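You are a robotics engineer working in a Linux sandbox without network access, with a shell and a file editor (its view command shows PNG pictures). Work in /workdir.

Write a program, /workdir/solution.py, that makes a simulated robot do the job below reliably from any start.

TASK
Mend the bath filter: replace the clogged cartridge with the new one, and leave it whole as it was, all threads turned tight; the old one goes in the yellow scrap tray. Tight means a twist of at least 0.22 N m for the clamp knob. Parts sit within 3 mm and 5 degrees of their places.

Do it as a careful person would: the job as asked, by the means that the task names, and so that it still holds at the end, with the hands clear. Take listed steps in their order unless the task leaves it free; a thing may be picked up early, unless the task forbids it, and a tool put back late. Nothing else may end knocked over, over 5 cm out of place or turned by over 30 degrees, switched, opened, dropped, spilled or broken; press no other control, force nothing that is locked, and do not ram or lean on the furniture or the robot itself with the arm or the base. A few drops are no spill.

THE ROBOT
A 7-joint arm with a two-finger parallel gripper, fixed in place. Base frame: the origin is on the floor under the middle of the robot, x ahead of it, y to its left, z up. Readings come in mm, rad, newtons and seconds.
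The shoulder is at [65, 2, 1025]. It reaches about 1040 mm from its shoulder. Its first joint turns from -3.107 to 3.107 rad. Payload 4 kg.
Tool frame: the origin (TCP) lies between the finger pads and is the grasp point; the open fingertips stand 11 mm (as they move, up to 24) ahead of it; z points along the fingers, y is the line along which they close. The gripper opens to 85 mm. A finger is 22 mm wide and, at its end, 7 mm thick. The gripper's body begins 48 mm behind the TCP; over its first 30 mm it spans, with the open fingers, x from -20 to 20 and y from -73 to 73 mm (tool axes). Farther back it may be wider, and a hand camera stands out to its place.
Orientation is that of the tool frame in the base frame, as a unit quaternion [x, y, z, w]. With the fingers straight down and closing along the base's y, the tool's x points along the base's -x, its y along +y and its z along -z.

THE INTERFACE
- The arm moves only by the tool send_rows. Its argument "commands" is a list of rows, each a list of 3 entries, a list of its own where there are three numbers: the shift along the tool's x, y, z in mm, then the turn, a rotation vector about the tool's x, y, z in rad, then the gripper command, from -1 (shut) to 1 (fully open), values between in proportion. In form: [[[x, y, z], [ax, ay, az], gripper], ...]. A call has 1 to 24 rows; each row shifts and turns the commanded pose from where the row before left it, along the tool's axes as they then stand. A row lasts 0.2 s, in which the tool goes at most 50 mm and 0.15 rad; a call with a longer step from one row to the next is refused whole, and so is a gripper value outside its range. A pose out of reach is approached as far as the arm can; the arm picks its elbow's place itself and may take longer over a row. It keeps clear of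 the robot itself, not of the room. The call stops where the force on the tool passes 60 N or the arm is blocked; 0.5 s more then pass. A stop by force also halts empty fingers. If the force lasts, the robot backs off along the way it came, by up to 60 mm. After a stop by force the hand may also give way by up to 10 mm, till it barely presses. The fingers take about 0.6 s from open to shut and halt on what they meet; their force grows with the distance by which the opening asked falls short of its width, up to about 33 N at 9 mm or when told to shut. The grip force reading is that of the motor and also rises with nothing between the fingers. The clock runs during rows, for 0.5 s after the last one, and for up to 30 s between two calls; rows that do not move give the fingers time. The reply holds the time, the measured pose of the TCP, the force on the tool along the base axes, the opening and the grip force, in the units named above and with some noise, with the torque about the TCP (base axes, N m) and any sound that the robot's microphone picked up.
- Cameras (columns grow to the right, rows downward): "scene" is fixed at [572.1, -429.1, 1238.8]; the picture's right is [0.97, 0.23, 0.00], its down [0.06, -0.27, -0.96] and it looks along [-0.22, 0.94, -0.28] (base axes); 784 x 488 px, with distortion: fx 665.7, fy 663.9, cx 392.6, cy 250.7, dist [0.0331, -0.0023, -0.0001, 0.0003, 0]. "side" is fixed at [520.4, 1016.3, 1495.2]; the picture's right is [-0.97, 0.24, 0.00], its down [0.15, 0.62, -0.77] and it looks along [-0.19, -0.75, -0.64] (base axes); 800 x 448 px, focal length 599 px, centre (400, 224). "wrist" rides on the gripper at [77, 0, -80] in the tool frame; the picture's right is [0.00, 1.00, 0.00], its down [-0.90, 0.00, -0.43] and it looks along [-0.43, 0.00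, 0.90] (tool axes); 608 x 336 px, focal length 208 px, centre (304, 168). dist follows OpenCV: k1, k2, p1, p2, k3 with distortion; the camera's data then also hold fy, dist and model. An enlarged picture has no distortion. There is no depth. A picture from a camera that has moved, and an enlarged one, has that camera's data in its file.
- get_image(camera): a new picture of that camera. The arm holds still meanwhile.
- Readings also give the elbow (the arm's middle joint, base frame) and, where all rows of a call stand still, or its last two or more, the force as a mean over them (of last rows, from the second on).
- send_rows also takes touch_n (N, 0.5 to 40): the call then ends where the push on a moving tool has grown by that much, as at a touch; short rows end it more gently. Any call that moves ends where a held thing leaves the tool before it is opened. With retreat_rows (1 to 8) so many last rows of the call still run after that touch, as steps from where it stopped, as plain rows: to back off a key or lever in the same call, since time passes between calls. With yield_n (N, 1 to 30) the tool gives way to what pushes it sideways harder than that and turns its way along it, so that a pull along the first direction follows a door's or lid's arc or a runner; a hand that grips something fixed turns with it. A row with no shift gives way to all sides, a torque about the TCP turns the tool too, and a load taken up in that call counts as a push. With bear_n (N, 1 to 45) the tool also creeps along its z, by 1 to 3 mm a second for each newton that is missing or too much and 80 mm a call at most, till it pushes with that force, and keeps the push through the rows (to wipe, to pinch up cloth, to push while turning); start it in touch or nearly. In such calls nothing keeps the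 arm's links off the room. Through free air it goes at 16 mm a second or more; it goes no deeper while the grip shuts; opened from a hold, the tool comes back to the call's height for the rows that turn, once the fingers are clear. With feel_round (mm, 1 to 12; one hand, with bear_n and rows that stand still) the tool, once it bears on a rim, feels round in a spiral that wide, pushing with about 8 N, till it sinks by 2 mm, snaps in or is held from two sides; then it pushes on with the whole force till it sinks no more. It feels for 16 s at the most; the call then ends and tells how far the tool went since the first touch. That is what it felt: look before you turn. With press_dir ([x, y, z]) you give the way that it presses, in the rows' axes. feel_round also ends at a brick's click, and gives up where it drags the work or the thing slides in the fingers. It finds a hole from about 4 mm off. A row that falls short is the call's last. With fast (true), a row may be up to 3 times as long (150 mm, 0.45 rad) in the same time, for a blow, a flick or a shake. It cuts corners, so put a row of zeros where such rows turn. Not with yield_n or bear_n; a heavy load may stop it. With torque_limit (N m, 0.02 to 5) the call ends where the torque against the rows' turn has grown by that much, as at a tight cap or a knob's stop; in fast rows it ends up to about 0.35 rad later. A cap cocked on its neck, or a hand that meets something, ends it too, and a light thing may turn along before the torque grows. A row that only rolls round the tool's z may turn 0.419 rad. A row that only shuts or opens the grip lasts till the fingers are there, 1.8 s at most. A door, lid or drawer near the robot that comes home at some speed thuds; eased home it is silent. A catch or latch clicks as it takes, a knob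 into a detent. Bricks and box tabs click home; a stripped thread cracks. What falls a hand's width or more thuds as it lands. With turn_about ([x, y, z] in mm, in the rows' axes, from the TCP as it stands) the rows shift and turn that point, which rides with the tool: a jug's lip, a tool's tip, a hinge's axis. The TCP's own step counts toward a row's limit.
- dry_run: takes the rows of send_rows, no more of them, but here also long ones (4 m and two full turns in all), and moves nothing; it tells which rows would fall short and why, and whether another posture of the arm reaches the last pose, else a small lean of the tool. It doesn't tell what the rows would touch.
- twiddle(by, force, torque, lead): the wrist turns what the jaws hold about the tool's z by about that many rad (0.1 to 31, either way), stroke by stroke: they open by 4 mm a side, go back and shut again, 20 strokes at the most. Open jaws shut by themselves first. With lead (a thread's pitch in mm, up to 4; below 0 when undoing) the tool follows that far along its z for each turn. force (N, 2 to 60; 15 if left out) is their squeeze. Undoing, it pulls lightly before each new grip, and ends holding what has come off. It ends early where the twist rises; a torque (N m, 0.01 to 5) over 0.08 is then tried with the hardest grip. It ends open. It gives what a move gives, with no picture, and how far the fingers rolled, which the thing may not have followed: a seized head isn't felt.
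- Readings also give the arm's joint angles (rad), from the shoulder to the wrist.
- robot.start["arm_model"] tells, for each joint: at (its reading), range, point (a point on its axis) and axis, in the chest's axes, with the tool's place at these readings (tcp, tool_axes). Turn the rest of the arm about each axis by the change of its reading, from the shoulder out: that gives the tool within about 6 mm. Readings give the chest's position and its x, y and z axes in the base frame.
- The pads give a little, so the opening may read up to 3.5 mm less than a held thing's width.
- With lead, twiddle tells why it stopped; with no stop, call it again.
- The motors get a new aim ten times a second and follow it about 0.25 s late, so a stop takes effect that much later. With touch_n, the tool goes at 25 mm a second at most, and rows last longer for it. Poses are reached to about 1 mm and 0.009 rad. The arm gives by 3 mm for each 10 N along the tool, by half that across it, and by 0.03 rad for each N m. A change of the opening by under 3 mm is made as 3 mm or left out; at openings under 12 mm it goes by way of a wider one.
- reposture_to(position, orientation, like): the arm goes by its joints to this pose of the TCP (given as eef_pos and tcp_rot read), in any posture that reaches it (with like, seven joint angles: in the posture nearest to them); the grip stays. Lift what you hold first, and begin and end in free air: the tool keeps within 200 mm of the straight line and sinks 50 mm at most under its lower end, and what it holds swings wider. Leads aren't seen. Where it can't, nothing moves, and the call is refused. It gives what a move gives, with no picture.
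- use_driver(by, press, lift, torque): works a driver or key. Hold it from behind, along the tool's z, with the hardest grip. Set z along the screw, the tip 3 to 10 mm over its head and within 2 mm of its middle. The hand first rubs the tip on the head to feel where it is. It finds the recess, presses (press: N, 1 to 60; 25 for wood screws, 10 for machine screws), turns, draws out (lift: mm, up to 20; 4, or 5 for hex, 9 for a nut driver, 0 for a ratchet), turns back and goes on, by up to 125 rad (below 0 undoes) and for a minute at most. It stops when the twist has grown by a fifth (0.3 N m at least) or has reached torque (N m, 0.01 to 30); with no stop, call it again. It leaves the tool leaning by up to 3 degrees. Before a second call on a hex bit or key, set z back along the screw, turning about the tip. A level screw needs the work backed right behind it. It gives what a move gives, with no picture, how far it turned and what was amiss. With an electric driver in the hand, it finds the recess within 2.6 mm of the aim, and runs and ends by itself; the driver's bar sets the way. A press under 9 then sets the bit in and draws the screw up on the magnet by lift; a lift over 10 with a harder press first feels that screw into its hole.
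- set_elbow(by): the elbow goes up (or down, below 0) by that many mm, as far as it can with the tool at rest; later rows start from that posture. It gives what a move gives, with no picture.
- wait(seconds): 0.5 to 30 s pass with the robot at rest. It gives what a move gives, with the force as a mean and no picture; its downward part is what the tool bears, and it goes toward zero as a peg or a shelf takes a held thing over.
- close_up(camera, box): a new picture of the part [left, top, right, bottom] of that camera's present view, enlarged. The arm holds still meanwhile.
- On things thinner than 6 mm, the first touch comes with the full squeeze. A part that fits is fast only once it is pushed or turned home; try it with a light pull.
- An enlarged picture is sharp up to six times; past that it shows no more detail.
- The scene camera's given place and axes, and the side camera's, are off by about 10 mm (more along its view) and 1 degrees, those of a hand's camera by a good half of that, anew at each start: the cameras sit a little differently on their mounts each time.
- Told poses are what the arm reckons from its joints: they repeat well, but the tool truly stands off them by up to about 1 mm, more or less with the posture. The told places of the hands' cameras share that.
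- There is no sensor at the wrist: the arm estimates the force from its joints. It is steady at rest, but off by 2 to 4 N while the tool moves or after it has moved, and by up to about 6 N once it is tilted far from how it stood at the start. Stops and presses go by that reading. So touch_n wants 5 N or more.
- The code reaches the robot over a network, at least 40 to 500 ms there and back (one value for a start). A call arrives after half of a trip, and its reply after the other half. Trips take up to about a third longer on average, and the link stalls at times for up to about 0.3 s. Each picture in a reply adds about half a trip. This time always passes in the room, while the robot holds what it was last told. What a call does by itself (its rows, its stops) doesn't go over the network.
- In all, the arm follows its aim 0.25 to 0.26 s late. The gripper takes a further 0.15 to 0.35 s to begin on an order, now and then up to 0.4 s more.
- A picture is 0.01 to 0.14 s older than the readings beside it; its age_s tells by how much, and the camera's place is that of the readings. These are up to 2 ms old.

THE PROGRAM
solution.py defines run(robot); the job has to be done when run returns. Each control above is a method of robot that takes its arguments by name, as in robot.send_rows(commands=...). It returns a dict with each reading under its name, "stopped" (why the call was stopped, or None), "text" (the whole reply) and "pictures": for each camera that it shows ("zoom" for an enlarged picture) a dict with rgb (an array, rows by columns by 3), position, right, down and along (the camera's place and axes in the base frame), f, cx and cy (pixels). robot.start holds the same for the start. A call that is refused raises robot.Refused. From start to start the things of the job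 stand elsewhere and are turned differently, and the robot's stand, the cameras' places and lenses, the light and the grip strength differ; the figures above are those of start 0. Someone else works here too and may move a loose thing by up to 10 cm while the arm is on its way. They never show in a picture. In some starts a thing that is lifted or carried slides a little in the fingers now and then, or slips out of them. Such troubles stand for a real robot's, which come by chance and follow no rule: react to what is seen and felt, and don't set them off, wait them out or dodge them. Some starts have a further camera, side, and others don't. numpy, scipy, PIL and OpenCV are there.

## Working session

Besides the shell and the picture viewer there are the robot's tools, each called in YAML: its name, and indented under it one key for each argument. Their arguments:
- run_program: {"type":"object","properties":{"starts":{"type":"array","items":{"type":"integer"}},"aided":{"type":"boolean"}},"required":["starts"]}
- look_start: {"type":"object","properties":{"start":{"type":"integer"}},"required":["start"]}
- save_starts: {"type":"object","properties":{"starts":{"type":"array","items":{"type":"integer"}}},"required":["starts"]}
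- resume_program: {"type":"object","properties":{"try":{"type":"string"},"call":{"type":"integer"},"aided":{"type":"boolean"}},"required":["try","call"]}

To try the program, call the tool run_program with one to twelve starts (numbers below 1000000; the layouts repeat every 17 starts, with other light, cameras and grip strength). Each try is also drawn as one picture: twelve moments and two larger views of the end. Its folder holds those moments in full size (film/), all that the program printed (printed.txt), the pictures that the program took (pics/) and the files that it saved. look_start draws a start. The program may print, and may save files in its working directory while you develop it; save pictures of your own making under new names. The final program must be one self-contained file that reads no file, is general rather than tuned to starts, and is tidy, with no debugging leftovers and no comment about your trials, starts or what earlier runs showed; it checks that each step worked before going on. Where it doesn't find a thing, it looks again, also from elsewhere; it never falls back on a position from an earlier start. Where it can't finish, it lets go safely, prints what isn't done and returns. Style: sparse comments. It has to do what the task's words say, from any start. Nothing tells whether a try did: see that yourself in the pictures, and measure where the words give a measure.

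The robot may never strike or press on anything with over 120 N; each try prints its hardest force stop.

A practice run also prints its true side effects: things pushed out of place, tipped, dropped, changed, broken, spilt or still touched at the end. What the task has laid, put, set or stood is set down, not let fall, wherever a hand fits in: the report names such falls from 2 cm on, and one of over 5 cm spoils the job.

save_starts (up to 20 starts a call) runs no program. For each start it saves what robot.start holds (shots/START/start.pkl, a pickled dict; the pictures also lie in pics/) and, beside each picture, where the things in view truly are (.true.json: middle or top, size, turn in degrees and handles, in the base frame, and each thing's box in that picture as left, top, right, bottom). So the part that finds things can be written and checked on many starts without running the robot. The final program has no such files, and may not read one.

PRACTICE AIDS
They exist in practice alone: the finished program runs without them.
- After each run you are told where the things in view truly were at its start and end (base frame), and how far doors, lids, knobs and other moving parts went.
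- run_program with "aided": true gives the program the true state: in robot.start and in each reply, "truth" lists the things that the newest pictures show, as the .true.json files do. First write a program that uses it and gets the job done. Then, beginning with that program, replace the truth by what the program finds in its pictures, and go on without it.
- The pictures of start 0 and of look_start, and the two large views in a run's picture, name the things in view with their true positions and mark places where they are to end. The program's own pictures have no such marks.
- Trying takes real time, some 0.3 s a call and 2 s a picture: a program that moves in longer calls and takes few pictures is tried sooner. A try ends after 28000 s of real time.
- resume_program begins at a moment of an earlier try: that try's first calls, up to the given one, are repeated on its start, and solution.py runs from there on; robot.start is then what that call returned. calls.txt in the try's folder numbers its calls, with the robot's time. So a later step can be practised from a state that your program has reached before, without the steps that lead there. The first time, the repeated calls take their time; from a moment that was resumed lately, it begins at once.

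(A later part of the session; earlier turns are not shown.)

View /workdir/runs/065_start1512/film.png

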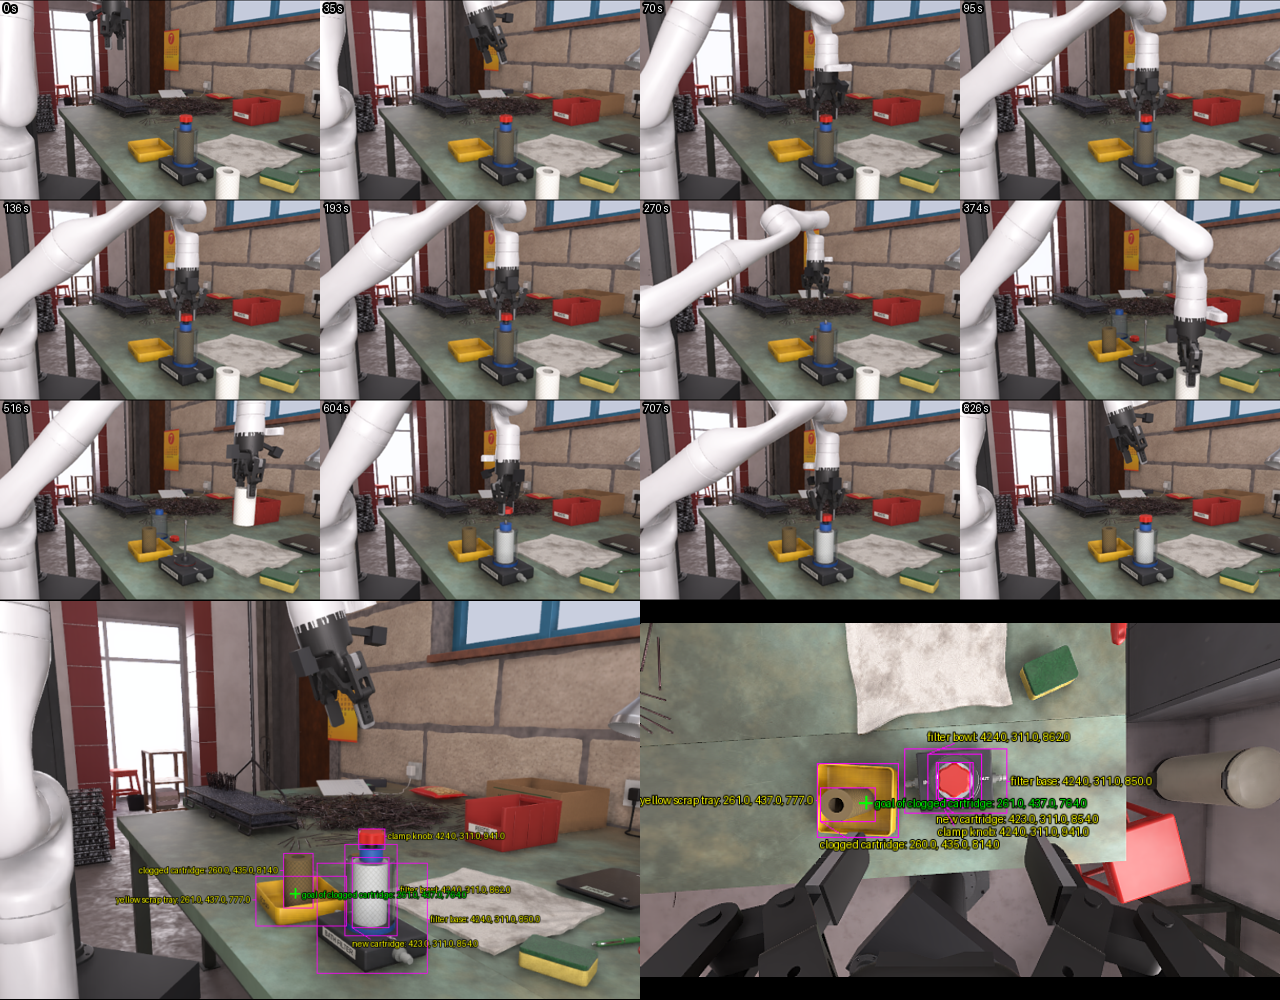

